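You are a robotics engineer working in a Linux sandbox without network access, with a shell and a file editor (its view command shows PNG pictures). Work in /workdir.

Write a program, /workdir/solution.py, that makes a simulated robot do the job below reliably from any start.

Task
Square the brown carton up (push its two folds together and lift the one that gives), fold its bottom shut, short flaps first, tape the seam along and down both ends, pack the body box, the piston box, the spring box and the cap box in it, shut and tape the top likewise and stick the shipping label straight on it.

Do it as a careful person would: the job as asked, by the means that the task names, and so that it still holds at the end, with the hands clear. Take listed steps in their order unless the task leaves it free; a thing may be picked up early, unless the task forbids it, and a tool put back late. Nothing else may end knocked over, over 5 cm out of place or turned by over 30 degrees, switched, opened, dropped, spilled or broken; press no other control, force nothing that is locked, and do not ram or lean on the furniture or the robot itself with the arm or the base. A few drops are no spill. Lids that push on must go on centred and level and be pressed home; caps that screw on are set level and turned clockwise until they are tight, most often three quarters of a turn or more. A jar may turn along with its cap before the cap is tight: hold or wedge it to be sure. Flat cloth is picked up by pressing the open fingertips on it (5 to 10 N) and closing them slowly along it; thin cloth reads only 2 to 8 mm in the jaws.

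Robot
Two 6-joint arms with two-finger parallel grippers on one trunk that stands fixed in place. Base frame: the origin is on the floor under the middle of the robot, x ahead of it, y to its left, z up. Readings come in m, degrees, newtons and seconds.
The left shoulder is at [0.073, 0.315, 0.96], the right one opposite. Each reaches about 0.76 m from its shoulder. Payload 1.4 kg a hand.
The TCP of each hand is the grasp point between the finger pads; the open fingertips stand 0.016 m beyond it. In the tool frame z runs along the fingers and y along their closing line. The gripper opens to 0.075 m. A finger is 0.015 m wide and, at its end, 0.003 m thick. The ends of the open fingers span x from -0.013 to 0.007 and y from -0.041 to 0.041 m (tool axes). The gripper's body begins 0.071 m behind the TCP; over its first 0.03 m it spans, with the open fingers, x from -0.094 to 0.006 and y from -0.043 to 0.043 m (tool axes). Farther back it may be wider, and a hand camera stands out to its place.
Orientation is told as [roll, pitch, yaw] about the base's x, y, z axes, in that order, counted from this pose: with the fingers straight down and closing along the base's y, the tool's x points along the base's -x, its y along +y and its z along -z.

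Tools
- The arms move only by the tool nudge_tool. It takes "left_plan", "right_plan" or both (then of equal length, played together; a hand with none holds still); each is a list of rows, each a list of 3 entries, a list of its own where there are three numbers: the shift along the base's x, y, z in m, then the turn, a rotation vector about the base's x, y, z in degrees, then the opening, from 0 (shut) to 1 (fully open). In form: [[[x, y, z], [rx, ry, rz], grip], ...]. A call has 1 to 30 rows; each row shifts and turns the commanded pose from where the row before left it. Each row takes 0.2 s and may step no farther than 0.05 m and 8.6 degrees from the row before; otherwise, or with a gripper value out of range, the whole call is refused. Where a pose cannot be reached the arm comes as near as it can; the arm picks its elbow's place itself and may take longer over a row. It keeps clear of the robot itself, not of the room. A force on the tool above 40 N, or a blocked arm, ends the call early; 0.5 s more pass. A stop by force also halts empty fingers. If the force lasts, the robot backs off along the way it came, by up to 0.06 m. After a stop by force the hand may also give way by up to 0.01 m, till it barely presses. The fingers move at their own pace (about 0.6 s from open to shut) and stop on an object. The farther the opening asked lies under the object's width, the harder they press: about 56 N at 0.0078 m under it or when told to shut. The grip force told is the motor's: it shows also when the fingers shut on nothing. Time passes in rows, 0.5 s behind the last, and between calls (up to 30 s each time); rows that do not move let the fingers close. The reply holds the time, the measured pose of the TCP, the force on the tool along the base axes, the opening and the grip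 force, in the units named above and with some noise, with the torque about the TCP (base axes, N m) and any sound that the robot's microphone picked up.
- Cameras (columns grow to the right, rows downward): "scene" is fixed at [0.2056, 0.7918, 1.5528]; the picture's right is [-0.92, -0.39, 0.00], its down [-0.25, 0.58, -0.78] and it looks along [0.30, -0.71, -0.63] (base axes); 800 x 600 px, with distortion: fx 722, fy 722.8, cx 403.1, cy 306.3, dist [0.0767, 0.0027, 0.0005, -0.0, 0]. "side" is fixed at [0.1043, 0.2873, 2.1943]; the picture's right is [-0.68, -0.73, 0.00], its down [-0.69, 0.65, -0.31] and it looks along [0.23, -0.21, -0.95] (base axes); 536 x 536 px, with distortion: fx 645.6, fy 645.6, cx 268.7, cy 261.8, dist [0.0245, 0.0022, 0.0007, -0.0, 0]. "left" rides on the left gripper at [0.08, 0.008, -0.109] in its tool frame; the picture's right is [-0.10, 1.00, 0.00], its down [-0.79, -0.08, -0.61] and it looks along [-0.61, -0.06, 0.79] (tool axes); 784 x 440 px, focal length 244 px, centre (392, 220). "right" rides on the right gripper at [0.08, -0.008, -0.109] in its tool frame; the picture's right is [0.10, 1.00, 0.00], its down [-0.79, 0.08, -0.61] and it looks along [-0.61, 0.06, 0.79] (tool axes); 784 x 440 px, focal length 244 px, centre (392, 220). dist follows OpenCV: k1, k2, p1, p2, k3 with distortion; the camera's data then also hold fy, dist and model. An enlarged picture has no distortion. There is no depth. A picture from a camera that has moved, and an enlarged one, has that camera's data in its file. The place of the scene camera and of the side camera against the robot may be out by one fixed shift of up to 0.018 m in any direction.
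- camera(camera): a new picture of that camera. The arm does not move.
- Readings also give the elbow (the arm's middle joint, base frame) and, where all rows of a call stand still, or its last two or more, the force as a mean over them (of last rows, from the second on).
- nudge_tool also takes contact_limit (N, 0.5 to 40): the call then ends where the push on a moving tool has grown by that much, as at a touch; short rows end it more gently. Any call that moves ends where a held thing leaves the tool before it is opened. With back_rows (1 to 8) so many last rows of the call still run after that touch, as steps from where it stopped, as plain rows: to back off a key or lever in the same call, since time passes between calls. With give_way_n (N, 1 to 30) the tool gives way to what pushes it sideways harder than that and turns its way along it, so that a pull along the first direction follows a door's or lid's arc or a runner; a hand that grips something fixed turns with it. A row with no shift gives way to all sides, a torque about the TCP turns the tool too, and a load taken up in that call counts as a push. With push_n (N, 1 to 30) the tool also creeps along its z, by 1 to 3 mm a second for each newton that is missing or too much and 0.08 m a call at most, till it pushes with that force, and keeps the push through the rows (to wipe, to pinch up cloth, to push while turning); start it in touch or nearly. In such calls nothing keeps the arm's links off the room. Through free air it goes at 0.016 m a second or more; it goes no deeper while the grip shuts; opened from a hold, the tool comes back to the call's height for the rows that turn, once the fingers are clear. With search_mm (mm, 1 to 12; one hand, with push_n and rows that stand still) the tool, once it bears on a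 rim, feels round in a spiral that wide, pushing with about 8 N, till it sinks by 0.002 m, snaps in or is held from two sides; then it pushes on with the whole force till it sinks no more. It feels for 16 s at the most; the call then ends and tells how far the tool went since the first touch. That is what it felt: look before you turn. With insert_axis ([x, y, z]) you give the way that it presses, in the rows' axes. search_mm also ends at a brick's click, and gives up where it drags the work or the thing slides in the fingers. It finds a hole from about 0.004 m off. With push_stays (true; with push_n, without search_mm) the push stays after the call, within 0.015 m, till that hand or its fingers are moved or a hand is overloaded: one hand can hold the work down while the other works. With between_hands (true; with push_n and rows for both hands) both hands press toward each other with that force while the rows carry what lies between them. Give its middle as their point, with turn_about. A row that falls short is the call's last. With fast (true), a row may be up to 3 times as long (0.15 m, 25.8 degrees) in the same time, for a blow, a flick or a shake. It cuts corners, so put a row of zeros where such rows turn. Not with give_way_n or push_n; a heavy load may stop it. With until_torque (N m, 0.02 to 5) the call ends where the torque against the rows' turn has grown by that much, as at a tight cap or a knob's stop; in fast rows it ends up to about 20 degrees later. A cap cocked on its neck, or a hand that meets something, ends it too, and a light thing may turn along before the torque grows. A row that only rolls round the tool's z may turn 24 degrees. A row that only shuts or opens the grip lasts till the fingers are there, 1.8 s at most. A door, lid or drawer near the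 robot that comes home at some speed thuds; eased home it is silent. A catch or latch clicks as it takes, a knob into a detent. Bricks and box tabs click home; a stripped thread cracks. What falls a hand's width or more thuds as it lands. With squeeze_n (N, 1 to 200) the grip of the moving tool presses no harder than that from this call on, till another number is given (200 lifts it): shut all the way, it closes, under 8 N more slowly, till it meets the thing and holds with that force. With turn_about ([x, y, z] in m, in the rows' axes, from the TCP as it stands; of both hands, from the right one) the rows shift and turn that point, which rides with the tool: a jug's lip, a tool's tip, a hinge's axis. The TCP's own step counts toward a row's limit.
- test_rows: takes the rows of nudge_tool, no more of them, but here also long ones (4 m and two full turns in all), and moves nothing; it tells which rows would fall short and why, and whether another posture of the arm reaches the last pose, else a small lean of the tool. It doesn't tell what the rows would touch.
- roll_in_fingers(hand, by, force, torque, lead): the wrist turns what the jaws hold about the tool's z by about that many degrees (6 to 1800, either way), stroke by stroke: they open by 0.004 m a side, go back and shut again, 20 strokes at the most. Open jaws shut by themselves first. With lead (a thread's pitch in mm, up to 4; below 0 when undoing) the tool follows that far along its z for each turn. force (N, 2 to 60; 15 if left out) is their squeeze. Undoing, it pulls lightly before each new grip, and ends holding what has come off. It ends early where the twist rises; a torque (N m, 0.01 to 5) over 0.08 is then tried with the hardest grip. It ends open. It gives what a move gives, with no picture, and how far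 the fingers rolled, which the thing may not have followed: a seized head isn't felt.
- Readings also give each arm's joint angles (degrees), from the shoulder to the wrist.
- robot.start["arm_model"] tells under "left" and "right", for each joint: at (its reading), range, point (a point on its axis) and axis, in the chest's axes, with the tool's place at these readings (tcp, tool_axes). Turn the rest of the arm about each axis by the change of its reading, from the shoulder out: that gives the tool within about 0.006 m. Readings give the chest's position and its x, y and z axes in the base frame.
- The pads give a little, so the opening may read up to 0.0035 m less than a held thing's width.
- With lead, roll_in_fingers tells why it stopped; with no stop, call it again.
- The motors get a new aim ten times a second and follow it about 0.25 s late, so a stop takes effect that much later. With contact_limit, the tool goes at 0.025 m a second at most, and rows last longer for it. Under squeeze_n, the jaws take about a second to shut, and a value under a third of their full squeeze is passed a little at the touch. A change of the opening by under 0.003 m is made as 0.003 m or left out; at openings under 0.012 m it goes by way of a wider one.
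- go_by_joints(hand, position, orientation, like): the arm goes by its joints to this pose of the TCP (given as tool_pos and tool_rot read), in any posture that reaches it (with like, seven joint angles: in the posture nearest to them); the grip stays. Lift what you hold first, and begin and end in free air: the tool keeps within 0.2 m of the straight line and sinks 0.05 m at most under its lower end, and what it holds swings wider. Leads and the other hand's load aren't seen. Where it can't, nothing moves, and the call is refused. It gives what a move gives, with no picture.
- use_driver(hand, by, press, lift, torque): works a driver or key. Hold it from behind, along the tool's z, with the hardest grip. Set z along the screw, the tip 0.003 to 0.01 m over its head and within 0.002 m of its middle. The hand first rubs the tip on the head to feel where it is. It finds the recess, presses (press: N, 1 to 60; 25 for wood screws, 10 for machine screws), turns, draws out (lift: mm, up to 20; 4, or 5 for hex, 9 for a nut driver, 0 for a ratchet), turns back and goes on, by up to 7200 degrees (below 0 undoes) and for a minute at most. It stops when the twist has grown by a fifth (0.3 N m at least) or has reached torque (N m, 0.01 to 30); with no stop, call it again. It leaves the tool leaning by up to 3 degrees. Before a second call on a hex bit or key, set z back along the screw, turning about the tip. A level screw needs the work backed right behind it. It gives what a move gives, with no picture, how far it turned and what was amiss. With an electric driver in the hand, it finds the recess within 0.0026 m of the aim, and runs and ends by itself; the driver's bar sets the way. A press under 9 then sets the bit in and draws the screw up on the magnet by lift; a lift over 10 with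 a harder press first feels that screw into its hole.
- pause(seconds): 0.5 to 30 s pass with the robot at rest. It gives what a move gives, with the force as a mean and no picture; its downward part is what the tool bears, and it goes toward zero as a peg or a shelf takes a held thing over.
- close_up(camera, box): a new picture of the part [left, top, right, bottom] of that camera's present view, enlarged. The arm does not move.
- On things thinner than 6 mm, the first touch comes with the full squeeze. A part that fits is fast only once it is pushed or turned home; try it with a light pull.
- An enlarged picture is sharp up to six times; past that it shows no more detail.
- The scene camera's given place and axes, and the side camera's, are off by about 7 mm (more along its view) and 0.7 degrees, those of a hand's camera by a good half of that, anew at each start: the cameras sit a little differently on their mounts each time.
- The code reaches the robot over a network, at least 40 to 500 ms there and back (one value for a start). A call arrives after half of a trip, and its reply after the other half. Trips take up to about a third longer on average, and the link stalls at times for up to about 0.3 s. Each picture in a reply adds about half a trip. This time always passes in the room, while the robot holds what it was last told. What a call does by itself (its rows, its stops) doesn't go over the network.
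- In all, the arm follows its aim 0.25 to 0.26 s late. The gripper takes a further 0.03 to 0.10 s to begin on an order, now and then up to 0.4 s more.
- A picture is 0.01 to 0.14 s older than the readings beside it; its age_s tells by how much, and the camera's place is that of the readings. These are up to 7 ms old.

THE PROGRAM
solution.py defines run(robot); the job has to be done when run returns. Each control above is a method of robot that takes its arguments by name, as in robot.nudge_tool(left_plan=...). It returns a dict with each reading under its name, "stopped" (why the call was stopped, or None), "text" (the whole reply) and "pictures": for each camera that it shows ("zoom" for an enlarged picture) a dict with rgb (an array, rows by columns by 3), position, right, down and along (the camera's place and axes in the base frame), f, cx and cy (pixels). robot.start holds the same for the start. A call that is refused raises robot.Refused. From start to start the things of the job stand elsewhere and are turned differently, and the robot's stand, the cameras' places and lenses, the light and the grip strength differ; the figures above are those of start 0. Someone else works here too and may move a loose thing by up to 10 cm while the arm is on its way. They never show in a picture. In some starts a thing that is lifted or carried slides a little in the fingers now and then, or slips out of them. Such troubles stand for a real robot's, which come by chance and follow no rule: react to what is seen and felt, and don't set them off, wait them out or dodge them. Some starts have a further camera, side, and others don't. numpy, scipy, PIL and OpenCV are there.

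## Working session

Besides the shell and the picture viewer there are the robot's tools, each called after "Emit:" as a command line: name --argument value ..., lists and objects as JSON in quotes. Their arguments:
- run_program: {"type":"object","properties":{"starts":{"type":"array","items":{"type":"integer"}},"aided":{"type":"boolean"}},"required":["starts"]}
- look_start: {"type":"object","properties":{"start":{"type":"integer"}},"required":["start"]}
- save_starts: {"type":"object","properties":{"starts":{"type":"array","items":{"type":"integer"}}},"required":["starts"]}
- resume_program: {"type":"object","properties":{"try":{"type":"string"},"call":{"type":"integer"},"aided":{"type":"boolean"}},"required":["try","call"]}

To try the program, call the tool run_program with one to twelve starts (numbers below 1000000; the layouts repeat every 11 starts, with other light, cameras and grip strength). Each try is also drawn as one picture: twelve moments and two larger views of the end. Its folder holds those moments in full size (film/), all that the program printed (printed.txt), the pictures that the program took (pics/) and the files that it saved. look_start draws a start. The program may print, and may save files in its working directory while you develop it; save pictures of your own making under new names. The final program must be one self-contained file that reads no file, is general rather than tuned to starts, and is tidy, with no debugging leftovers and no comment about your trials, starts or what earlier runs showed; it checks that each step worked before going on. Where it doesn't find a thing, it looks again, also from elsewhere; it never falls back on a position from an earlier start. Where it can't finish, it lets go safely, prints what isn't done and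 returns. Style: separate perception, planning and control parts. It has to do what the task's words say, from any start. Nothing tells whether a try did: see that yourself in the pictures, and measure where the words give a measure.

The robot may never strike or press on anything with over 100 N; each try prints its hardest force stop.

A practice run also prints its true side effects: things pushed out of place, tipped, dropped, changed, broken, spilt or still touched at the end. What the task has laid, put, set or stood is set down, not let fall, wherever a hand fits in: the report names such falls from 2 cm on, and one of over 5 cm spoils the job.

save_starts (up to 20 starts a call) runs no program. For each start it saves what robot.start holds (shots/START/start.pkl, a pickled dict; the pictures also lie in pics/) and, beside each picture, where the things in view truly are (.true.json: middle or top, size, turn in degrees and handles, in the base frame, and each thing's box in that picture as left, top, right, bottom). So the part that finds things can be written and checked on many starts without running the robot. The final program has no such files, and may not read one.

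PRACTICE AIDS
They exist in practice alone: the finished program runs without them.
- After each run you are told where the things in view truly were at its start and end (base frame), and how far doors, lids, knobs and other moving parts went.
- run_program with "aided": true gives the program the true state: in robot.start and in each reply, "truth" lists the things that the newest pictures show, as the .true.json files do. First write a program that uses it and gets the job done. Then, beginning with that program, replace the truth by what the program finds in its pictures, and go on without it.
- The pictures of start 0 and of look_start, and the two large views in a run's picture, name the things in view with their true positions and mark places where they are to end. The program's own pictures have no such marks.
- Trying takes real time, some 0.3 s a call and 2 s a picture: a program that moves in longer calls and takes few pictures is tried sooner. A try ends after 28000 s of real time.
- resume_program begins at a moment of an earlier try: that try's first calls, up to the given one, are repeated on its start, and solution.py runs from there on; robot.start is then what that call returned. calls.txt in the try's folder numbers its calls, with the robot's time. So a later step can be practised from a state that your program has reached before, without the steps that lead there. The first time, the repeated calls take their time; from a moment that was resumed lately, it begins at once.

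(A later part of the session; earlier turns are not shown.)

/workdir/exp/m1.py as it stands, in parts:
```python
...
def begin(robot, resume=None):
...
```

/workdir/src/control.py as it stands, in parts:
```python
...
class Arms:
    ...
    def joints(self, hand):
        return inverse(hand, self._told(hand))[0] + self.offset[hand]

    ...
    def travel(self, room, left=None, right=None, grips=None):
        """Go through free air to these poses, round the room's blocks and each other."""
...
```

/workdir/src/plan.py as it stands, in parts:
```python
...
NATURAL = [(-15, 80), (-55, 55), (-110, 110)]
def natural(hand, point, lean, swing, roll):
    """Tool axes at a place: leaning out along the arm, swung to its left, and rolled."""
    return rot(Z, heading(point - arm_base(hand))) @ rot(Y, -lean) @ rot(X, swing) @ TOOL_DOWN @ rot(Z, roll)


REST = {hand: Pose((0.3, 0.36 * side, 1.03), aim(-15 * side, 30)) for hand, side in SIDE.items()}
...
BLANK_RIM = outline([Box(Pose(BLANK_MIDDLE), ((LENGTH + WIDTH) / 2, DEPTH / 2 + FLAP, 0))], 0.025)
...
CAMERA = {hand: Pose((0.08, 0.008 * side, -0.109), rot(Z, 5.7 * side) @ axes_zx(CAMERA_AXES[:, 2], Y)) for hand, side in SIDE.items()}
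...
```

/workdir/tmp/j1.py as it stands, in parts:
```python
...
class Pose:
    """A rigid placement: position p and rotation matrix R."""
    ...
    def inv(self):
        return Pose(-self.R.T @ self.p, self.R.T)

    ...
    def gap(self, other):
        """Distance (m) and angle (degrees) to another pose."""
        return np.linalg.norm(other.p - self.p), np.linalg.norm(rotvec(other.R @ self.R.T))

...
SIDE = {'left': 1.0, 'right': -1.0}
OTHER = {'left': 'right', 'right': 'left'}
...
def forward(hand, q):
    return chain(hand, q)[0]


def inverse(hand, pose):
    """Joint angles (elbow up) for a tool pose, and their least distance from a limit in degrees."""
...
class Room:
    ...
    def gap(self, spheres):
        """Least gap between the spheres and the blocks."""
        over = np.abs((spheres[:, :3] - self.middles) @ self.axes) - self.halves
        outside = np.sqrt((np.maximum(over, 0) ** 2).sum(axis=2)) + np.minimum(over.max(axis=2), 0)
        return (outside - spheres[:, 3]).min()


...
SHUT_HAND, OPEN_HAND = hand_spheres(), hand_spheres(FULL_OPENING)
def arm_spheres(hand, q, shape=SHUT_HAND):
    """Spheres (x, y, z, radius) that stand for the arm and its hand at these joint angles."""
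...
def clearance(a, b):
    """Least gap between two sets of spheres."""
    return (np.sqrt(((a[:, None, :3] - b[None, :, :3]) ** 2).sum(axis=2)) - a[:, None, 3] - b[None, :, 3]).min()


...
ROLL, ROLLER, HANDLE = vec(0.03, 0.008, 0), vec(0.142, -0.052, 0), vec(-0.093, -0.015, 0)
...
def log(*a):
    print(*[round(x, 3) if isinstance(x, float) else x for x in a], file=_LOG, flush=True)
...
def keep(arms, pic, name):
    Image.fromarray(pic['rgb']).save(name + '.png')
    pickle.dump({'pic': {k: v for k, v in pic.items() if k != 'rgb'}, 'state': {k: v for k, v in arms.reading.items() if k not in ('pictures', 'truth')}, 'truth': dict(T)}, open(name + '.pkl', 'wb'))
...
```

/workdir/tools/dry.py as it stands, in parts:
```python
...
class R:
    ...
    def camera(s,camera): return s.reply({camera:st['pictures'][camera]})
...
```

View /workdir/tmp/m.png

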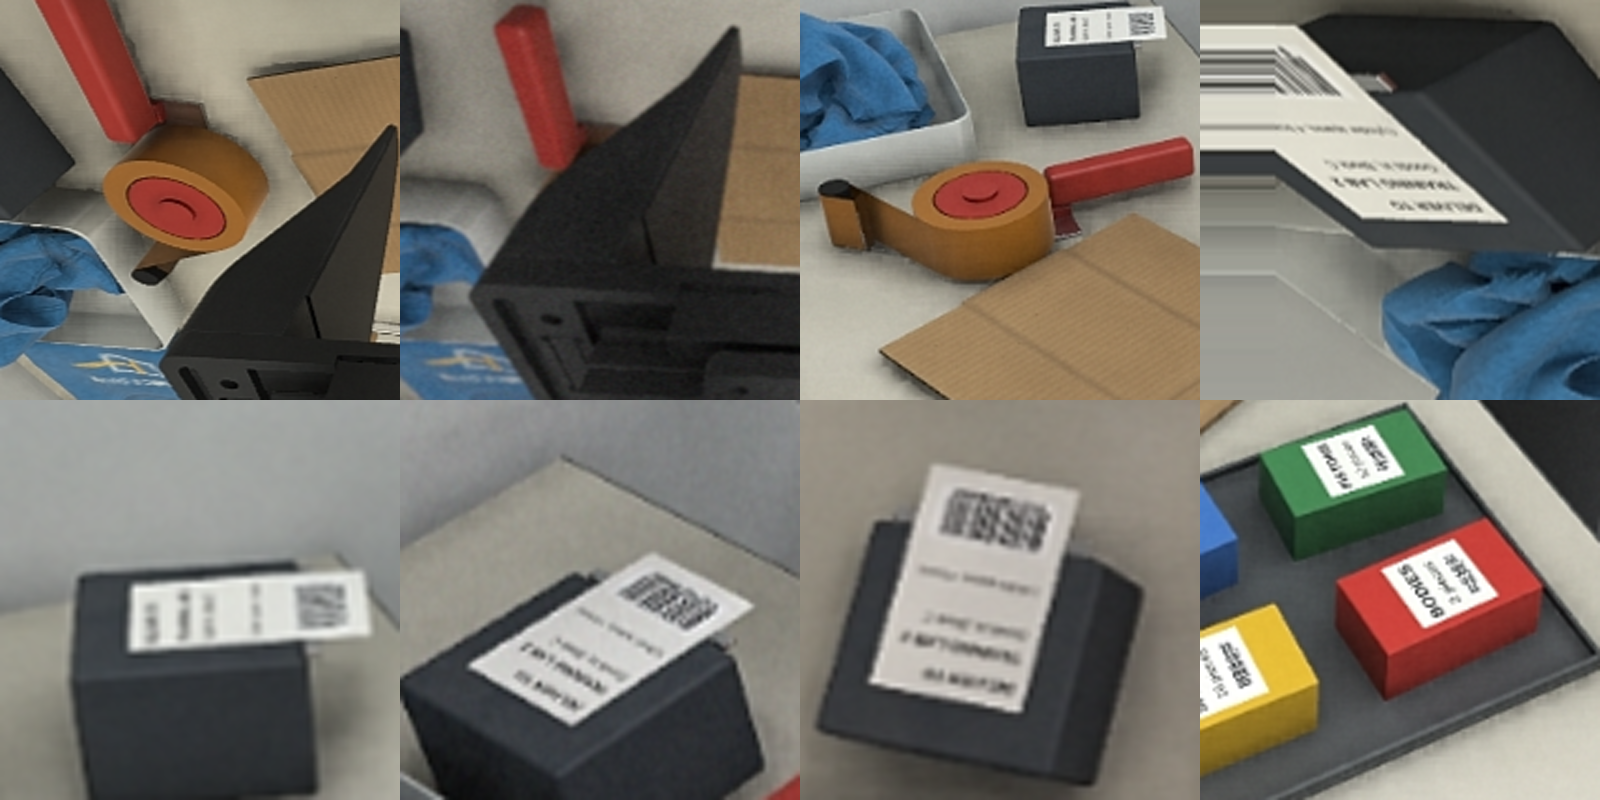

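```bash
cd /workdir; sed -n 110,190p src/space.py; cat src/keys.py; cat tools/mk.sh; cat tools/dry.py | head -70
```

```text
    marks = np.asarray(marks, float)
    return marks.min() - math.log(np.exp(8 * (marks.min() - marks)).sum()) / 8


def best(score, bounds, rounds=30, tries=2, enough=0.8):
    """The parameters within the bounds that score highest, by an evolution strategy, and their score."""
    low, high = np.array(bounds, float).T
    chance, count = np.random.default_rng(0), 12 + 3 * len(low)
    weights = np.log(count // 3 + 0.5) - np.log(np.arange(count // 3) + 1)
    weights /= weights.sum()
    top, top_mark = None, -np.inf
    for _ in range(tries):
        middle, spread = np.full(len(low), 0.5), np.eye(len(low)) * 0.09
        for k in range(rounds):
            trials = middle + chance.normal(size=(count * (1 if k else 3), len(low))) @ np.linalg.cholesky(spread).T
            trials = np.clip(trials, 0, 1)
            marks = np.array([score(*(low + trial * (high - low))) for trial in trials])
            order = np.argsort(-marks)[:len(weights)]
            if marks[order[0]] > top_mark:
                top, top_mark = trials[order[0]], marks[order[0]]
            steps = trials[order] - middle
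            middle, spread = middle + weights @ steps, 0.65 * spread + 0.35 * (steps.T * weights) @ steps
            if k > 4 and marks[order[0]] - marks[order[-1]] < 0.015:
                break
        if top_mark > enough:
            break
    return low + top * (high - low), top_mark


def standing_off(room, hand, pose, shift, shape=SHUT_HAND):
    """A free pose for the hand, as near as may be to this pose shifted."""
    def score(*values):
        free = ease(room, **{hand: nudged(pose.shifted(shift), values)}, shapes={hand: shape}, fingers=room)
        return blend([free, 0.5]) - 15 * np.linalg.norm(values[:3]) - 0.02 * np.linalg.norm(values[3:])

    values, mark = best(score, [(-0.025, 0.025)] * 3 + [(-15, 15)] * 3, 10, 1)
    return nudged(pose.shifted(shift), values if mark > score(*[0] * 6) else [0] * 6)


def sweep(stations, step=7.0):
    """Joint angles along straight lines between these, no farther apart than the step."""
    out = [stations[0]]
    for a, b in zip(stations, stations[1:]):
        n = max(1, math.ceil(np.abs((b - a) * (1.5, 1.5, 1.3, 1, 1, 0.7)).max() / step))
        out += [a + (b - a) * (i + 1) / n for i in range(n)]
    return out


def route(hand, start, goal, room, shape, other):
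    """Joint angles for a way through free air past the room and the other arm's spheres, and its least gap."""
    def gap(q):
        spheres = arm_spheres(hand, q, shape)
        return min(room.gap(spheres[7:]), clearance(spheres, other) - 0.025)

    ends = [inverse(hand, pose)[0] for pose in (start, goal)]
    slack = [max(0.0, 0.025 - gap(q)) for q in ends]

    def least(stations):
        way = sweep(stations)
        spare = [max(s * max(0.0, 1 - np.abs(q - end).max() / 14) for s, end in zip(slack, ends)) for q in way]
        return min(gap(q) + s for q, s in zip(way, spare))

    def detour(*p):
        vias = [inverse(hand, Pose(pose.p + p[i:i + 3], pose.toward(far, p[i + 3]).R))
                for pose, far, i in ((start, goal, 0), (goal, start, 4))]
        return [ends[0], vias[0][0], vias[1][0], ends[1]], min(vias[0][1], vias[1][1])

    def score(*p):
        stations, margin = detour(*p)
        if margin < -10:
            return margin / 14 - 5
        return blend([(margin - 4) / 8, least(stations) / 0.02, 1.4]) - 5e-4 * np.abs(np.diff(stations, axis=0)).sum()

    stations = ends
    if least(stations) < 0.02:
        values, _ = best(score, [(-0.14, 0.1), (-0.16, 0.16), (-0.02, 0.2), (0, 0.5)] * 2, 8, 2, 0.4)
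        if detour(*values)[1] > 2:
            stations = max(stations, detour(*values)[0], key=least)
    return sweep(stations), least(stations)

_KEYS = {0: [0.2056, 0.7918, 1.5528, 0.2538, 0.5938, 0.9582], 1: [0.6667, 0.6412, 1.4247, 0.3357, 0.2093, 0.956], 2: [-0.3847, 1.2484, 1.7444, 0.2827, 0.2784, 0.9558], 3: [-0.1093, -0.4008, 1.565, 0.3243, 0.3323, 0.9904], 4: [-0.2505, 1.2318, 1.7143, 0.3405, 0.2046, 0.9569], 5: [0.3639, 1.1421, 1.7744, 0.2176, 0.6128, 0.9584], 6: [0.8767, 0.5492, 1.5259, 0.2608, 0.3736, 0.9979], 7: [0.8378, 0.4897, 1.5965, 0.2957, 0.2599, 0.9924], 8: [0.4226, 0.9347, 1.4274, 0.2426, 0.5993, 0.9581], 9: [0.9343, 0.7797, 1.4111, 0.2409, 0.4875, 1.0124], 10: [0.7355, 0.9219, 1.3944, 0.1611, 0.5373, 1.0195], 11: [0.8774, 0.7008, 1.414, 0.3118, 0.3092, 0.9561], 12: [0.5661, 0.7485, 1.6052, 0.2928, 0.5612, 0.9578], 13: [-0.3397, 1.2593, 1.768, 0.2882, 0.337, 0.9562], 14: [0.821, 0.5429, 1.6875, 0.324, 0.3771, 0.9827], 15: [0.9595, 0.3911, 1.5251, 0.3234, 0.2311, 1.0115], 16: [0.2775, 0.722, 1.6784, 0.2157, 0.6135, 0.9584], 17: [0.2176, -0.4604, 1.676, 0.2777, 0.4247, 1.0287], 18: [0.6002, 0.6339, 1.5565, 0.2904, 0.2651, 0.9562], 19: [0.4613, 0.773, 1.4734, 0.3357, 0.2826, 0.9563]}
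def which(robot):
    k = np.r_[robot.start['pictures']['scene']['position'], robot.start['left_tool_pos']]
    return min(_KEYS, key=lambda n: np.linalg.norm(k - _KEYS[n]))

_LAYOUT = {0: {'brown carton': {'centre': [0.534, 0.087, 0.742], 'yaw': -106.0, 'tilt': 0}, 'body box': {'centre': [0.487, 0.387, 0.762], 'yaw': -88.0, 'tilt': 0}, 'piston box': {'centre': [0.487, 0.299, 0.762], 'yaw': -93.0, 'tilt': 0}, 'spring box': {'centre': [0.609, 0.387, 0.762], 'yaw': -91.0, 'tilt': 0}, 'cap box': {'centre': [0.609, 0.299, 0.762], 'yaw': -87.0, 'tilt': 0}, 'shipping label': {'centre': [0.502, -0.382, 0.815], 'yaw': -115.0, 'tilt': 0}, 'grey goods tray': {'centre': [0.548, 0.343, 0.745], 'yaw': -90.0, 'tilt': 0}}, 1: {'brown carton': {'centre': [0.421, 0.009, 0.742], 'yaw': -69.0, 'tilt': 0}, 'body box': {'centre': [0.393, 0.293, 0.762], 'yaw': -88.0, 'tilt': 0}, 'piston box': {'centre': [0.393, 0.205, 0.762], 'yaw': -93.0, 'tilt': 0}, 'spring box': {'centre': [0.515, 0.292, 0.762], 'yaw': -91.0, 'tilt': 0}, 'cap box': {'centre': [0.515, 0.204, 0.762], 'yaw': -87.0, 'tilt': 0}, 'shipping label': {'centre': [0.381, -0.491, 0.815], 'yaw': -101.0, 'tilt': 0}, 'grey goods tray': {'centre': [0.454, 0.248, 0.745], 'yaw': -90.0, 'tilt': 0}, 'red tape gun': {'centre': [0.481, -0.298, 0.769], 'yaw': -2.0, 'tilt': 0}}, 2: {'brown carton': {'centre': [0.398, 0.115, 0.742], 'yaw': -84.0, 'tilt': 0}, 'body box': {'centre': [0.33, 0.384, 0.762], 'yaw': -89.0, 'tilt': 0}, 'piston box': {'centre': [0.328, 0.296, 0.762], 'yaw': -94.0, 'tilt': 0}, 'spring box': {'centre': [0.452, 0.381, 0.762], 'yaw': -92.0, 'tilt': 0}, 'cap box': {'centre': [0.45, 0.293, 0.762], 'yaw': -88.0, 'tilt': 0}, 'shipping label': {'centre': [0.331, -0.387, 0.815], 'yaw': -80.0, 'tilt': 0}, 'grey goods tray': {'centre':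 [0.39, 0.339, 0.745], 'yaw': -91.0, 'tilt': 0}, 'red tape gun': {'centre': [0.423, -0.217, 0.769], 'yaw': 1.0, 'tilt': 0}}, 3: {'brown carton': {'centre': [0.42, 0.167, 0.742], 'yaw': -78.0, 'tilt': 0}, 'body box': {'centre': [0.387, 0.437, 0.762], 'yaw': -88.0, 'tilt': 0}, 'piston box': {'centre': [0.387, 0.349, 0.762], 'yaw': -93.0, 'tilt': 0}, 'spring box': {'centre': [0.509, 0.437, 0.762], 'yaw': -91.0, 'tilt': 0}, 'cap box': {'centre': [0.509, 0.349, 0.762], 'yaw': -87.0, 'tilt': 0}, 'shipping label': {'centre': [0.422, -0.337, 0.815], 'yaw': -97.0, 'tilt': 0}, 'grey goods tray': {'centre': [0.448, 0.393, 0.745], 'yaw': -90.0, 'tilt': 0}, 'red tape gun': {'centre': [0.461, -0.164, 0.769], 'yaw': -3.0, 'tilt': 0}}, 4: {'brown carton': {'centre': [0.458, 0.032, 0.742], 'yaw': 19.0, 'tilt': 0}, 'body box': {'centre': [0.388, 0.326, 0.762], 'yaw': -83.0, 'tilt': 0}, 'piston box': {'centre': [0.396, 0.239, 0.762], 'yaw': -88.0, 'tilt': 0}, 'spring box': {'centre': [0.51, 0.336, 0.762], 'yaw': -86.0, 'tilt': 0}, 'cap box': {'centre': [0.517, 0.249, 0.762], 'yaw': -82.0, 'tilt': 0}, 'shipping label': {'centre': [0.424, -0.428, 0.815], 'yaw': -103.0, 'tilt': 0}, 'grey goods tray': {'centre': [0.453, 0.288, 0.745], 'yaw': -85.0, 'tilt': 0}, 'red tape gun': {'centre': [0.472, -0.261, 0.769], 'yaw': 6.0, 'tilt': 0}}, 5: {'brown carton': {'centre': [0.545, 0.173, 0.742], 'yaw': -88.0, 'tilt': 0}, 'body box': {'centre': [0.437, 0.437, 0.762], 'yaw': -88.0, 'tilt': 0}, 'piston box': {'centre': [0.437, 0.349, 0.762], 'yaw': -93.0, 'tilt': 0}, 'spring box': {'centre': [0.559, 0.437, 0.762], 'yaw': -91.0, 'tilt': 0}, 'cap box': {'centre': [0.559, 0.349, 0.762], 'yaw': -87.0, 'tilt': 0}, 'shipping label': {'centre': [0.433, -0.351, 0.815], 'yaw': -106.0, 'tilt': 0}, 'red tape gun':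 {'centre': [0.538, -0.175, 0.769], 'yaw': -2.0, 'tilt': 0}, 'grey goods tray': {'centre': [0.498, 0.393, 0.745], 'yaw': -90.0, 'tilt': 0}}, 6: {'brown carton': {'centre': [0.403, 0.165, 0.742], 'yaw': -90.0, 'tilt': 0}, 'body box': {'centre': [0.337, 0.437, 0.762], 'yaw': -88.0, 'tilt': 0}, 'piston box': {'centre': [0.337, 0.349, 0.762], 'yaw': -93.0, 'tilt': 0}, 'spring box': {'centre': [0.459, 0.437, 0.762], 'yaw': -91.0, 'tilt': 0}, 'cap box': {'centre': [0.459, 0.349, 0.762], 'yaw': -87.0, 'tilt': 0}, 'shipping label': {'centre': [0.377, -0.33, 0.815], 'yaw': -90.0, 'tilt': 0}, 'grey goods tray': {'centre': [0.398, 0.393, 0.745], 'yaw': -90.0, 'tilt': 0}, 'red tape gun': {'centre': [0.443, -0.185, 0.769], 'yaw': 0.0, 'tilt': 0}}, 7: {'brown carton': {'centre': [0.422, 0.057, 0.742], 'yaw': -72.0, 'tilt': 0}, 'body box': {'centre': [0.387, 0.341, 0.762], 'yaw': -89.0, 'tilt': 0}, 'piston box': {'centre': [0.385, 0.253, 0.762], 'yaw': -94.0, 'tilt': 0}, 'spring box': {'centre': [0.509, 0.339, 0.762], 'yaw': -92.0, 'tilt': 0}, 'cap box': {'centre': [0.507, 0.251, 0.762], 'yaw': -88.0, 'tilt': 0}, 'shipping label': {'centre': [0.429, -0.471, 0.815], 'yaw': -83.0, 'tilt': 0}, 'grey goods tray': {'centre': [0.447, 0.296, 0.745], 'yaw': -91.0, 'tilt': 0}}, 8: {'brown carton': {'centre': [0.455, 0.102, 0.742], 'yaw': -72.0, 'tilt': 0}, 'body box': {'centre': [0.437, 0.387, 0.762], 'yaw': -88.0, 'tilt': 0}, 'piston box': {'centre': [0.437, 0.299, 0.762], 'yaw': -93.0, 'tilt': 0}, 'spring box': {'centre': [0.559, 0.387, 0.762], 'yaw': -91.0, 'tilt': 0}, 'cap box': {'centre': [0.559, 0.299, 0.762], 'yaw': -87.0, 'tilt': 0}, 'shipping label': {'centre': [0.435, -0.424, 0.815], 'yaw': -98.0, 'tilt': 0}, 'red tape gun': {'centre': [0.522, -0.212, 0.769], 'yaw': 10.0, 'tilt': 0},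 'grey goods tray': {'centre': [0.498, 0.343, 0.745], 'yaw': -90.0, 'tilt': 0}}, 9: {'brown carton': {'centre': [0.478, 0.003, 0.742], 'yaw': -99.0, 'tilt': 0}, 'body box': {'centre': [0.437, 0.287, 0.762], 'yaw': -88.0, 'tilt': 0}, 'piston box': {'centre': [0.437, 0.199, 0.762], 'yaw': -93.0, 'tilt': 0}, 'spring box': {'centre': [0.559, 0.287, 0.762], 'yaw': -91.0, 'tilt': 0}, 'cap box': {'centre': [0.559, 0.199, 0.762], 'yaw': -87.0, 'tilt': 0}, 'shipping label': {'centre': [0.425, -0.48, 0.815], 'yaw': -107.0, 'tilt': 0}}, 10: {'brown carton': {'centre': [0.505, 0.207, 0.742], 'yaw': -66.0, 'tilt': 0}, 'body box': {'centre': [0.44, 0.49, 0.762], 'yaw': -88.0, 'tilt': 0}, 'piston box': {'centre': [0.439, 0.402, 0.762], 'yaw': -93.0, 'tilt': 0}, 'spring box': {'centre': [0.562, 0.489, 0.762], 'yaw': -91.0, 'tilt': 0}, 'cap box': {'centre': [0.561, 0.401, 0.762], 'yaw': -87.0, 'tilt': 0}, 'shipping label': {'centre': [0.437, -0.316, 0.815], 'yaw': -106.0, 'tilt': 0}, 'red tape gun': {'centre': [0.576, -0.1, 0.769], 'yaw': 0.0, 'tilt': 0}}}
def layout(d, n):
    for k, v in _LAYOUT[n % 11].items():
        d.T.setdefault(k, v)
#!/bin/bash
# mk.sh files : build an experiment into solution.py
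cd /workdir; cat src/geom.py src/space.py src/model.py src/vision.py src/plan.py src/control.py src/steps.py src/dev.py src/keys.py src/world_dev.py exp/m1.py "$@" > solution.py; python3 -m py_compile solution.py
"""dry.py start : run solution.py against a kinematic stand-in (static truth, start pictures)"""
import sys, os, pickle, json, glob, runpy
sys.path.insert(0,'/workdir/src')
from geom import *
n=int(sys.argv[1]); st=pickle.load(open(f'/workdir/shots/{n}/start.pkl','rb'))
truth={}
for f in glob.glob(f'/workdir/shots/{n}/pics/*.true.json'):
    for t in json.load(open(f))['things']: truth[t['name']]=t
class R:
    class Refused(Exception): pass
    def __init__(s):
        s.start=dict(st,truth=list(truth.values())); s.P={h:Pose(st[h+'_tool_pos'],from_rpy(st[h+'_tool_rot'])) for h in SIDE}; s.t=0; s.w={h:0.075 for h in SIDE}; s.n=0
    def reply(s,pics={}):
        r=dict(s.start,stopped=None,text='clock',clock=s.t,pictures=pics); s.n+=1
        for h in SIDE: r[h+'_tool_pos']=s.P[h].p; r[h+'_tool_rot']=to_rpy(s.P[h].R); r[h+'_width']=s.w[h]
        return r
    def nudge_tool(s,**kw):
        for h in SIDE:
            rows=kw.get(h+'_plan') or []
            assert len(rows)<=30
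            for p,w,g in rows:
                assert np.linalg.norm(p)<=0.05 and np.linalg.norm(w)<=8.6 and 0<=g<=1,(p,w,g)
                s.P[h]=Pose(s.P[h].p+p,from_rotvec(w)@s.P[h].R); s.w[h]=max(0.075*g,0.02 if h=="right" and s.P[h].p[2]<0.8 and s.w[h]<0.06 and s.w[h]>0.015 else 0)
        s.t+=0.5+0.2*max(len(kw.get(h+'_plan') or []) for h in SIDE)
        return s.reply()
    def go_by_joints(s,hand,position,orientation,**kw):
        s.P[hand]=Pose(position,from_rpy(orientation)); s.t+=3; return s.reply()
    def camera(s,camera): return s.reply({camera:st['pictures'][camera]})
    def close_up(s,camera,box): return s.reply({'zoom':st['pictures'][camera]})
    def pause(s,seconds): s.t+=seconds; return s.reply()
D='/workdir/tmp/'+(sys.argv[2] if len(sys.argv)>2 else '')+'dry'; os.makedirs(D,exist_ok=True); os.chdir(D)
r=R(); runpy.run_path(sys.argv[3] if len(sys.argv)>3 else '/workdir/solution.py')['run'](r)
print('start',n,'calls',r.n,'t',round(r.t)); os.system('grep -h "!!" log.txt | grep -v "!! body"  | cut -c1-110 | head -12')
```

```bash
cd /workdir; cat >> src/plan.py <<'E'


def plan_survey(world, hand, start, count=10):
    """Poses, as unlike each other as can be, from which the hand's camera has several things in view."""
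    room, chance = world.room(), np.random.default_rng(0)
    other = arm_spheres(OTHER[hand], inverse(OTHER[hand], REST[OTHER[hand]])[0], OPEN_HAND)
    marks = np.vstack([world.carton * BLANK_RIM[::8, :3], *(pose.p for pose in world.goods.values()), world.gun * ROLL, world.gun * HANDLE, world.label.p])
    options = []
    for _ in range(4000):
        point = chance.uniform((0.28, -0.2, 0.82), (0.62, 0.4, 1.04)) * (1, SIDE[hand], 1)
        pose = Pose(point, natural(hand, point, *chance.uniform(*np.transpose(NATURAL))))
        q, margin = inverse(hand, pose)
        right, down, along = ((pose * CAMERA[hand]).inv() * marks).T
        seen = (along < 0.5) & (np.abs(right) < 1.45 * along) & (down > -0.8 * along) & (down < np.maximum(0, 1.5 * np.abs(right) - 0.9 * along))
        if margin > 8 and seen.sum() >= 6:
            spheres = arm_spheres(hand, q, OPEN_HAND)
            if min(room.gap(spheres[7:]), clearance(spheres, other) - 0.02) > 0.045:
                options.append(q)
    options, chosen = np.array(options), [start]
    for _ in range(count):
        chosen.append(options[np.linalg.norm((options[:, None] - chosen) * (1.5, 2, 1.5, 1, 1.2, 0.8), axis=2).min(axis=1).argmax()])
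    way, left = chosen[:1], chosen[1:]
    while left:
        way.append(left.pop(np.argmin([np.abs(q - way[-1]).max() for q in left])))
    log('   plan survey', hand, len(options))  #DEV
    return [forward(hand, q) for q in way[1:]]
E
cat > exp/s1.py <<'E'
def run(robot):
    P, arms, world, cp = begin(robot)
    arms.offset = {h: np.zeros(6) for h in SIDE}; k = [0]
    def snap(*cams):
        for cam in cams:
            r = arms.robot.camera(camera=cam); pic = r['pictures'][cam]
            if not k[0]: log(list(r), list(pic))
            if 'left_tool_pos' in r:
                log('   creep', *[(1000 * np.subtract(r[h + '_tool_pos'], arms.reading[h + '_tool_pos'])).round(1) for h in SIDE]); arms.reading = r
            keep(arms, pic, 'v%02d_%s' % (k[0], cam)); k[0] += 1
    fixed = [c for c in ('scene', 'side') if c in robot.start['pictures']]
    try:
        arms.travel(world.room(), **REST); snap(*fixed, 'left', 'right')
        for hand in SIDE:
            for i, pose in enumerate(plan_survey(world, hand, arms.joints(hand), 14)):
                arms.travel(world.room(), **{hand: pose}); snap(hand)
            arms.travel(world.room(), **{hand: REST[hand]})
    except Failed as e:
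        log('!! FAILED', e)
E
tools/mk.sh exp/s1.py; time python3 tools/dry.py 2; grep -E "plan|!!" tmp/dry/log.txt | head
```

```text
start 2 calls 64 t 119
   plan survey left 406
   plan survey right 394
real	0m6.635s
user	0m6.715s
sys	0m0.074s
```

Emit:
run_program --starts '[0,1,2,3,4,5,6,7,8,9,10,17]' --aided true

```text
start 0: the program ran to its end; ended at 153 s after 64 calls; force stops 0; side effects: none; picture: runs/067_start0/film.png
truly, at the start (base frame, m): brown carton middle [0.534, 0.087, 0.742], turned -106.0 degrees; body box middle [0.487, 0.387, 0.762], turned -88.0 degrees; brown carton inside top [0.494, 0.098, 0.818], turned -106.0 degrees; piston box middle [0.487, 0.299, 0.762], turned -93.0 degrees; spring box middle [0.609, 0.387, 0.762], turned -91.0 degrees; cap box middle [0.609, 0.299, 0.762], turned -87.0 degrees; shipping label middle [0.503, -0.382, 0.815], turned -115.0 degrees; brown carton back bottom flap middle [0.41, -0.034, 0.751], turned to 0.0 degrees (shut 90.0, open 0.0); brown carton right bottom flap middle [0.406, -0.064, 0.744], turned to -0.0 degrees (shut 90.0, open 0.0); brown carton back wall middle [0.494, -0.057, 0.751], turned to 178.0 degrees (shut 90.0, open 0.0); brown carton front bottom flap middle [0.451, 0.11, 0.742], turned to 0.0 degrees (shut 90.0, open 0.0); brown carton left bottom flap middle [0.463, 0.138, 0.748], turned to 0.0 degrees (shut 90.0, open 0.0); brown carton back top flap middle [0.577, -0.081, 0.751], turned to 0.0 degrees (shut 90.0, open 0.0); brown carton left wall middle [0.542, 0.116, 0.748], turned to 2.0 degrees (shut 90.0, open 0.0); brown carton front top flap middle [0.617, 0.063, 0.742], turned to 0.0 degrees (shut 90.0, open 0.0); brown carton left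 top flap middle [0.622, 0.093, 0.748], turned to 0.0 degrees (shut 90.0, open 0.0)
truly, at the end (base frame, m): brown carton middle [0.534, 0.087, 0.742], turned -106.0 degrees; body box middle [0.487, 0.387, 0.762], turned -88.0 degrees; brown carton inside top [0.494, 0.098, 0.818], turned -106.0 degrees; piston box middle [0.487, 0.299, 0.762], turned -93.0 degrees; spring box middle [0.609, 0.387, 0.762], turned -91.0 degrees; cap box middle [0.609, 0.299, 0.762], turned -87.0 degrees; shipping label middle [0.503, -0.382, 0.815], turned -115.0 degrees; label feeder middle [0.526, -0.393, 0.777], turned -115.0 degrees; grey goods tray middle [0.548, 0.343, 0.745], turned -90.0 degrees; brown carton left bottom flap middle [0.463, 0.138, 0.748], turned to 0.0 degrees (shut 90.0, open 0.0); brown carton front bottom flap middle [0.451, 0.11, 0.742], turned to 0.0 degrees (shut 90.0, open 0.0); brown carton right bottom flap middle [0.406, -0.064, 0.744], turned to -0.0 degrees (shut 90.0, open 0.0); brown carton right wall middle [0.485, -0.087, 0.744], turned to 2.0 degrees (shut 90.0, open 0.0); brown carton back bottom flap middle [0.41, -0.034, 0.751], turned to 0.0 degrees (shut 90.0, open 0.0); brown carton left wall middle [0.542, 0.116, 0.748], turned to 2.0 degrees (shut 90.0, open 0.0); red tape gun middle [0.61, -0.216, 0.769], turned -1.0 degrees
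truly, parts that move: brown carton back bottom flap turns from 90 (shut) to 0 (open) degrees: 0 at the start, 0 to 0 on the way, 0 at the end; brown carton right bottom flap turns from 90 (shut) to 0 (open) degrees: -0 at the start, -0 to -0 on the way, -0 at the end; brown carton back wall turns from 90 (shut) to 0 (open) degrees: 178 at the start, 178 to 178 on the way, 178 at the end; brown carton front bottom flap turns from 90 (shut) to 0 (open) degrees: 0 at the start, 0 to 0 on the way, 0 at the end; brown carton left bottom flap turns from 90 (shut) to 0 (open) degrees: 0 at the start, 0 to 0 on the way, 0 at the end; brown carton back top flap turns from 90 (shut) to 0 (open) degrees: 0 at the start, 0 to 0 on the way, 0 at the end; brown carton left wall turns from 90 (shut) to 0 (open) degrees: 2 at the start, 2 to 2 on the way, 2 at the end; brown carton front top flap turns from 90 (shut) to 0 (open) degrees: 0 at the start, 0 to 0 on the way, 0 at the end

start 1: the program ran to its end; ended at 139 s after 63 calls; force stops 0; side effects: none; picture: runs/067_start1/film.png
truly, at the start (base frame, m): brown carton middle [0.421, 0.008, 0.742], turned -69.0 degrees; body box middle [0.393, 0.292, 0.762], turned -88.0 degrees; brown carton inside top [0.382, -0.007, 0.818], turned -69.0 degrees; piston box middle [0.393, 0.204, 0.762], turned -93.0 degrees; spring box middle [0.515, 0.292, 0.762], turned -91.0 degrees; cap box middle [0.515, 0.204, 0.762], turned -87.0 degrees; shipping label middle [0.381, -0.491, 0.815], turned -101.0 degrees; brown carton front bottom flap middle [0.341, -0.023, 0.742], turned to 0.0 degrees (shut 90.0, open 0.0); brown carton back bottom flap middle [0.396, -0.163, 0.751], turned to 0.0 degrees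 (shut 90.0, open 0.0); brown carton left bottom flap middle [0.333, 0.006, 0.748], turned to 0.0 degrees (shut 90.0, open 0.0); grey goods tray middle [0.454, 0.248, 0.745], turned -90.0 degrees; brown carton back wall middle [0.476, -0.131, 0.751], turned to 178.0 degrees (shut 90.0, open 0.0); brown carton left wall middle [0.41, 0.036, 0.748], turned to 2.0 degrees (shut 90.0, open 0.0); brown carton left top flap middle [0.487, 0.067, 0.748], turned to 0.0 degrees (shut 90.0, open 0.0); brown carton front top flap middle [0.501, 0.04, 0.742], turned to 0.0 degrees (shut 90.0, open 0.0); brown carton back top flap middle [0.556, -0.099, 0.751], turned to 0.0 degrees (shut 90.0, open 0.0)
truly, at the end (base frame, m): brown carton middle [0.421, 0.008, 0.742], turned -69.0 degrees; body box middle [0.393, 0.292, 0.762], turned -88.0 degrees; brown carton inside top [0.382, -0.007, 0.818], turned -69.0 degrees; piston box middle [0.393, 0.204, 0.762], turned -93.0 degrees; spring box middle [0.515, 0.292, 0.762], turned -91.0 degrees; cap box middle [0.515, 0.204, 0.762], turned -87.0 degrees; shipping label middle [0.381, -0.491, 0.815], turned -101.0 degrees; label feeder middle [0.406, -0.496, 0.777], turned -101.0 degrees; grey goods tray middle [0.454, 0.248, 0.745], turned -90.0 degrees; red tape gun middle [0.481, -0.298, 0.769], turned -2.0 degrees; brown carton right bottom flap middle [0.41, -0.189, 0.744], turned to -0.0 degrees (shut 90.0, open 0.0); brown carton back bottom flap middle [0.396, -0.163, 0.751], turned to 0.0 degrees (shut 90.0, open 0.0); brown carton back wall middle [0.476, -0.131, 0.751], turned to 178.0 degrees (shut 90.0, open 0.0); brown carton left wall middle [0.41, 0.036, 0.748], turned to 2.0 degrees (shut 90.0, open 0.0); brown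 carton left top flap middle [0.487, 0.067, 0.748], turned to 0.0 degrees (shut 90.0, open 0.0); brown carton front bottom flap middle [0.341, -0.023, 0.742], turned to 0.0 degrees (shut 90.0, open 0.0)
truly, parts that move: brown carton front bottom flap turns from 90 (shut) to 0 (open) degrees: 0 at the start, 0 to 0 on the way, 0 at the end; brown carton back bottom flap turns from 90 (shut) to 0 (open) degrees: 0 at the start, 0 to 0 on the way, 0 at the end; brown carton left bottom flap turns from 90 (shut) to 0 (open) degrees: 0 at the start, 0 to 0 on the way, 0 at the end; brown carton back wall turns from 90 (shut) to 0 (open) degrees: 178 at the start, 178 to 178 on the way, 178 at the end; brown carton left wall turns from 90 (shut) to 0 (open) degrees: 2 at the start, 2 to 2 on the way, 2 at the end; brown carton left top flap turns from 90 (shut) to 0 (open) degrees: 0 at the start, 0 to 0 on the way, 0 at the end; brown carton front top flap turns from 90 (shut) to 0 (open) degrees: 0 at the start, 0 to 0 on the way, 0 at the end; brown carton back top flap turns from 90 (shut) to 0 (open) degrees: 0 at the start, 0 to 0 on the way, 0 at the end

start 2: the program ran to its end; ended at 142 s after 64 calls; force stops 0; side effects: none; picture: runs/067_start2/film.png
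truly, at the start (base frame, m): brown carton middle [0.398, 0.115, 0.742], turned -84.0 degrees; body box middle [0.329, 0.384, 0.762], turned -89.0 degrees; brown carton inside top [0.356, 0.111, 0.818], turned -84.0 degrees; piston box middle [0.328, 0.296, 0.762], turned -94.0 degrees; spring box middle [0.451, 0.382, 0.762], turned -92.0 degrees; cap box middle [0.45, 0.294, 0.762], turned -88.0 degrees; shipping label middle [0.331, -0.387, 0.815], turned -80.0 degrees; brown carton back bottom flap middle [0.328, -0.043, 0.751], turned to 0.0 degrees (shut 90.0, open 0.0); grey goods tray middle [0.39, 0.339, 0.745], turned -91.0 degrees; brown carton back wall middle [0.414, -0.034, 0.751], turned to 178.0 degrees (shut 90.0, open 0.0); brown carton front bottom flap middle [0.312, 0.106, 0.742], turned to 0.0 degrees (shut 90.0, open 0.0); brown carton left bottom flap middle [0.313, 0.137, 0.748], turned to 0.0 degrees (shut 90.0, open 0.0); brown carton left wall middle [0.395, 0.145, 0.748], turned to 2.0 degrees (shut 90.0, open 0.0); brown carton back top flap middle [0.499, -0.024, 0.751], turned to 0.0 degrees (shut 90.0, open 0.0); brown carton left top flap middle [0.477, 0.154, 0.748], turned to 0.0 degrees (shut 90.0, open 0.0); red tape gun middle [0.423, -0.217, 0.769], turned 1.0 degrees
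truly, at the end (base frame, m): brown carton middle [0.398, 0.115, 0.742], turned -84.0 degrees; body box middle [0.329, 0.384, 0.762], turned -89.0 degrees; brown carton inside top [0.356, 0.111, 0.818], turned -84.0 degrees; piston box middle [0.328, 0.296, 0.762], turned -94.0 degrees; spring box middle [0.451, 0.382, 0.762], turned -92.0 degrees; cap box middle [0.45, 0.294, 0.762], turned -88.0 degrees; shipping label middle [0.331, -0.387, 0.815], turned -80.0 degrees; label feeder middle [0.357, -0.382, 0.777], turned -80.0 degrees; grey goods tray middle [0.39, 0.339, 0.745], turned -91.0 degrees; red tape gun middle [0.423, -0.217, 0.769], turned 1.0 degrees; brown carton left bottom flap middle [0.313, 0.137, 0.748], turned to 0.0 degrees (shut 90.0, open 0.0); brown carton left wall middle [0.395, 0.145, 0.748], turned to 2.0 degrees (shut 90.0, open 0.0); brown carton front bottom flap middle [0.312, 0.106, 0.742], turned to 0.0 degrees (shut 90.0, open 0.0); brown carton left top flap middle [0.477, 0.154, 0.748], turned to 0.0 degrees (shut 90.0, open 0.0); brown carton right bottom flap middle [0.335, -0.072, 0.744], turned to -0.0 degrees (shut 90.0, open 0.0); blue t-shirt middle [0.602, -0.469, 0.78], its own corners (two of the hem, then the upper outer ends) [[0.647, -0.528, 0.745], [0.598, -0.492, 0.745], [0.609, -0.37, 0.745], [0.685, -0.507, 0.745]], the middle of its top edge [0.595, -0.444, 0.801], 17% lying open
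truly, parts that move: brown carton back bottom flap turns from 90 (shut) to 0 (open) degrees: 0 at the start, 0 to 0 on the way, 0 at the end; brown carton back wall turns from 90 (shut) to 0 (open) degrees: 178 at the start, 178 to 178 on the way, 178 at the end; brown carton front bottom flap turns from 90 (shut) to 0 (open) degrees: 0 at the start, 0 to 0 on the way, 0 at the end; brown carton left bottom flap turns from 90 (shut) to 0 (open) degrees: 0 at the start, 0 to 0 on the way, 0 at the end; brown carton left wall turns from 90 (shut) to 0 (open) degrees: 2 at the start, 2 to 2 on the way, 2 at the end; brown carton back top flap turns from 90 (shut) to 0 (open) degrees: 0 at the start, 0 to 0 on the way, 0 at the end; brown carton left top flap turns from 90 (shut) to 0 (open) degrees: 0 at the start, 0 to 0 on the way, 0 at the end; brown carton front top flap turns from 90 (shut) to 0 (open) degrees: 0 at the start, 0 to 0 on the way, 0 at the end

start 3: the program ran to its end; ended at 146 s after 64 calls; force stops 0; side effects: none; picture: runs/067_start3/film.png
truly, at the start (base frame, m): brown carton middle [0.42, 0.167, 0.742], turned -78.0 degrees; body box middle [0.387, 0.437, 0.762], turned -88.0 degrees; brown carton inside top [0.379, 0.158, 0.818], turned -78.0 degrees; piston box middle [0.387, 0.349, 0.762], turned -93.0 degrees; spring box middle [0.509, 0.437, 0.762], turned -91.0 degrees; cap box middle [0.509, 0.349, 0.762], turned -87.0 degrees; shipping label middle [0.422, -0.337, 0.815], turned -97.0 degrees; label feeder middle [0.448, -0.34, 0.777], turned -97.0 degrees; grey goods tray middle [0.448, 0.393, 0.745], turned -90.0 degrees; brown carton left bottom flap middle [0.333, 0.179, 0.748], turned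 to 0.0 degrees (shut 90.0, open 0.0); brown carton left wall middle [0.414, 0.196, 0.748], turned to 2.0 degrees (shut 90.0, open 0.0); brown carton front bottom flap middle [0.336, 0.149, 0.742], turned to 0.0 degrees (shut 90.0, open 0.0); brown carton left top flap middle [0.494, 0.213, 0.748], turned to 0.0 degrees (shut 90.0, open 0.0); red tape gun middle [0.461, -0.164, 0.769], turned -3.0 degrees; brown carton front top flap middle [0.504, 0.185, 0.742], turned to 0.0 degrees (shut 90.0, open 0.0); blue t-shirt middle [0.652, -0.419, 0.78], its own corners (two of the hem, then the upper outer ends) [[0.696, -0.478, 0.745], [0.648, -0.442, 0.745], [0.659, -0.32, 0.745], [0.735, -0.458, 0.745]], the middle of its top edge [0.645, -0.394, 0.801], 17% lying open
truly, at the end (base frame, m): body box middle [0.387, 0.437, 0.762], turned -88.0 degrees; brown carton inside top [0.379, 0.158, 0.818], turned -78.0 degrees; piston box middle [0.387, 0.349, 0.762], turned -93.0 degrees; spring box middle [0.509, 0.437, 0.762], turned -91.0 degrees; cap box middle [0.509, 0.349, 0.762], turned -87.0 degrees; shipping label middle [0.422, -0.337, 0.815], turned -97.0 degrees; label feeder middle [0.448, -0.34, 0.777], turned -97.0 degrees; grey goods tray middle [0.448, 0.393, 0.745], turned -90.0 degrees; brown carton left bottom flap middle [0.333, 0.179, 0.748], turned to 0.0 degrees (shut 90.0, open 0.0); brown carton left wall middle [0.414, 0.196, 0.748], turned to 2.0 degrees (shut 90.0, open 0.0); brown carton front bottom flap middle [0.336, 0.149, 0.742], turned to 0.0 degrees (shut 90.0, open 0.0); brown carton left top flap middle [0.494, 0.213, 0.748], turned to 0.0 degrees (shut 90.0, open 0.0); red tape gun middle [0.461, -0.164, 0.769], turned -3.0 degrees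; brown carton front top flap middle [0.504, 0.185, 0.742], turned to 0.0 degrees (shut 90.0, open 0.0); blue t-shirt middle [0.652, -0.419, 0.78], its own corners (two of the hem, then the upper outer ends) [[0.696, -0.478, 0.745], [0.648, -0.442, 0.745], [0.659, -0.32, 0.745], [0.735, -0.458, 0.745]], the middle of its top edge [0.645, -0.394, 0.801], 17% lying open
truly, parts that move: brown carton left bottom flap turns from 90 (shut) to 0 (open) degrees: 0 at the start, 0 to 0 on the way, 0 at the end; brown carton left wall turns from 90 (shut) to 0 (open) degrees: 2 at the start, 2 to 2 on the way, 2 at the end; brown carton front bottom flap turns from 90 (shut) to 0 (open) degrees: 0 at the start, 0 to 0 on the way, 0 at the end; brown carton left top flap turns from 90 (shut) to 0 (open) degrees: 0 at the start, 0 to 0 on the way, 0 at the end; brown carton front top flap turns from 90 (shut) to 0 (open) degrees: 0 at the start, 0 to 0 on the way, 0 at the end; brown carton right top flap turns from 90 (shut) to 0 (open) degrees: -0 at the start, -0 to -0 on the way, -0 at the end; brown carton back top flap turns from 90 (shut) to 0 (open) degrees: 0 at the start, 0 to 0 on the way, 0 at the end; brown carton right wall turns from 90 (shut) to 0 (open) degrees: 2 at the start, 2 to 2 on the way, 2 at the end

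start 4: the program ran to its end; ended at 141 s after 64 calls; force stops 0; side effects: none; picture: runs/067_start4/film.png
truly, at the start (base frame, m): brown carton middle [0.458, 0.032, 0.742], turned 19.0 degrees; body box middle [0.388, 0.326, 0.762], turned -83.0 degrees; brown carton inside top [0.471, -0.008, 0.819], turned 19.0 degrees; piston box middle [0.396, 0.239, 0.762], turned -88.0 degrees; spring box middle [0.51, 0.336, 0.762], turned -86.0 degrees; cap box middle [0.517, 0.249, 0.762], turned -82.0 degrees; shipping label middle [0.424, -0.428, 0.815], turned -103.0 degrees; brown carton left top flap middle [0.402, 0.1, 0.749], turned to 0.0 degrees (shut 90.0, open 0.0); brown carton front top flap middle [0.429, 0.114, 0.743], turned to 0.0 degrees (shut 90.0, open 0.0); grey goods tray middle [0.453, 0.288, 0.745], turned -85.0 degrees; brown carton left wall middle [0.429, 0.022, 0.749], turned to 2.0 degrees (shut 90.0, open 0.0); brown carton left bottom flap middle [0.456, -0.056, 0.748], turned to 0.0 degrees (shut 90.0, open 0.0); brown carton front bottom flap middle [0.486, -0.05, 0.742], turned to 0.3 degrees (shut 90.0, open 0.0); brown carton back top flap middle [0.571, 0.162, 0.752], turned to -0.4 degrees (shut 90.0, open 0.0); brown carton right top flap middle [0.601, 0.168, 0.745], turned to -0.0 degrees (shut 90.0, open 0.0); brown carton back wall middle [0.599, 0.081, 0.751], turned to 178.0 degrees (shut 90.0, open 0.0)
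truly, at the end (base frame, m): brown carton middle [0.458, 0.032, 0.742], turned 19.0 degrees; body box middle [0.388, 0.326, 0.762], turned -83.0 degrees; brown carton inside top [0.471, -0.008, 0.819], turned 19.0 degrees; piston box middle [0.396, 0.239, 0.762], turned -88.0 degrees; spring box middle [0.51, 0.336, 0.762], turned -86.0 degrees; cap box middle [0.517, 0.249, 0.762], turned -82.0 degrees; shipping label middle [0.424, -0.428, 0.815], turned -103.0 degrees; label feeder middle [0.449, -0.433, 0.777], turned -103.0 degrees; grey goods tray middle [0.453, 0.288, 0.745], turned -85.0 degrees; red tape gun middle [0.472, -0.261, 0.769], turned 6.0 degrees; brown carton left top flap middle [0.402, 0.1, 0.749], turned to 0.0 degrees (shut 90.0, open 0.0); brown carton front top flap middle [0.429, 0.114, 0.743], turned to 0.0 degrees (shut 90.0, open 0.0); brown carton back top flap middle [0.571, 0.162, 0.752], turned to -0.4 degrees (shut 90.0, open 0.0); brown carton left bottom flap middle [0.456, -0.056, 0.748], turned to 0.0 degrees (shut 90.0, open 0.0)
truly, parts that move: brown carton left top flap turns from 90 (shut) to 0 (open) degrees: 0 at the start, 0 to 0 on the way, 0 at the end; brown carton front top flap turns from 90 (shut) to 0 (open) degrees: 0 at the start, 0 to 0 on the way, 0 at the end; brown carton left wall turns from 90 (shut) to 0 (open) degrees: 2 at the start, 2 to 2 on the way, 2 at the end; brown carton left bottom flap turns from 90 (shut) to 0 (open) degrees: 0 at the start, 0 to 0 on the way, 0 at the end; brown carton front bottom flap turns from 90 (shut) to 0 (open) degrees: 0.3 at the start, 0.3 to 0.3 on the way, 0.3 at the end; brown carton back top flap turns from 90 (shut) to 0 (open) degrees: -0.4 at the start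, -0.4 to -0.4 on the way, -0.4 at the end; brown carton right top flap turns from 90 (shut) to 0 (open) degrees: -0 at the start, -0 to -0 on the way, -0 at the end; brown carton back wall turns from 90 (shut) to 0 (open) degrees: 178 at the start, 178 to 178 on the way, 178 at the end

start 5: the program ran to its end; ended at 123 s after 63 calls; force stops 0; side effects: none; picture: runs/067_start5/film.png
truly, at the start (base frame, m): brown carton middle [0.545, 0.173, 0.742], turned -88.0 degrees; body box middle [0.437, 0.437, 0.762], turned -88.0 degrees; brown carton inside top [0.503, 0.172, 0.818], turned -88.0 degrees; piston box middle [0.437, 0.349, 0.762], turned -93.0 degrees; spring box middle [0.559, 0.437, 0.762], turned -91.0 degrees; cap box middle [0.559, 0.349, 0.762], turned -87.0 degrees; shipping label middle [0.433, -0.351, 0.815], turned -106.0 degrees; brown carton back bottom flap middle [0.464, 0.021, 0.751], turned to 0.0 degrees (shut 90.0, open 0.0); brown carton right bottom flap middle [0.468, -0.009, 0.744], turned to -0.0 degrees (shut 90.0, open 0.0); brown carton front bottom flap middle [0.459, 0.171, 0.742], turned to 0.0 degrees (shut 90.0, open 0.0); brown carton left bottom flap middle [0.462, 0.201, 0.748], turned to 0.0 degrees (shut 90.0, open 0.0); brown carton back wall middle [0.55, 0.023, 0.751], turned to 178.0 degrees (shut 90.0, open 0.0); brown carton left wall middle [0.544, 0.203, 0.748], turned to 2.0 degrees (shut 90.0, open 0.0); red tape gun middle [0.538, -0.175, 0.769], turned -2.0 degrees; grey goods tray middle [0.498, 0.393, 0.745], turned -90.0 degrees; brown carton back top flap middle [0.636, 0.026, 0.751], turned to 0.0 degrees (shut 90.0, open 0.0)
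truly, at the end (base frame, m): brown carton middle [0.545, 0.173, 0.742], turned -88.0 degrees; body box middle [0.437, 0.437, 0.762], turned -88.0 degrees; brown carton inside top [0.503, 0.172, 0.818], turned -88.0 degrees; piston box middle [0.437, 0.349, 0.762], turned -93.0 degrees; spring box middle [0.559, 0.437, 0.762], turned -91.0 degrees; cap box middle [0.559, 0.349, 0.762], turned -87.0 degrees; shipping label middle [0.433, -0.351, 0.815], turned -106.0 degrees; label feeder middle [0.458, -0.358, 0.777], turned -106.0 degrees; grey goods tray middle [0.498, 0.393, 0.745], turned -90.0 degrees; brown carton left bottom flap middle [0.462, 0.201, 0.748], turned to 0.0 degrees (shut 90.0, open 0.0); brown carton front bottom flap middle [0.459, 0.171, 0.742], turned to 0.0 degrees (shut 90.0, open 0.0); brown carton left wall middle [0.544, 0.203, 0.748], turned to 2.0 degrees (shut 90.0, open 0.0); red tape gun middle [0.538, -0.175, 0.769], turned -2.0 degrees
truly, parts that move: brown carton back bottom flap turns from 90 (shut) to 0 (open) degrees: 0 at the start, 0 to 0 on the way, 0 at the end; brown carton right bottom flap turns from 90 (shut) to 0 (open) degrees: -0 at the start, -0 to -0 on the way, -0 at the end; brown carton front bottom flap turns from 90 (shut) to 0 (open) degrees: 0 at the start, 0 to 0 on the way, 0 at the end; brown carton left bottom flap turns from 90 (shut) to 0 (open) degrees: 0 at the start, 0 to 0 on the way, 0 at the end; brown carton back wall turns from 90 (shut) to 0 (open) degrees: 178 at the start, 178 to 178 on the way, 178 at the end; brown carton left wall turns from 90 (shut) to 0 (open) degrees: 2 at the start, 2 to 2 on the way, 2 at the end; brown carton back top flap turns from 90 (shut) to 0 (open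) degrees: 0 at the start, 0 to 0 on the way, 0 at the end; brown carton left top flap turns from 90 (shut) to 0 (open) degrees: 0 at the start, 0 to 0 on the way, 0 at the end

start 6: the program ran to its end; ended at 143 s after 65 calls; force stops 0; side effects: none; picture: runs/067_start6/film.png
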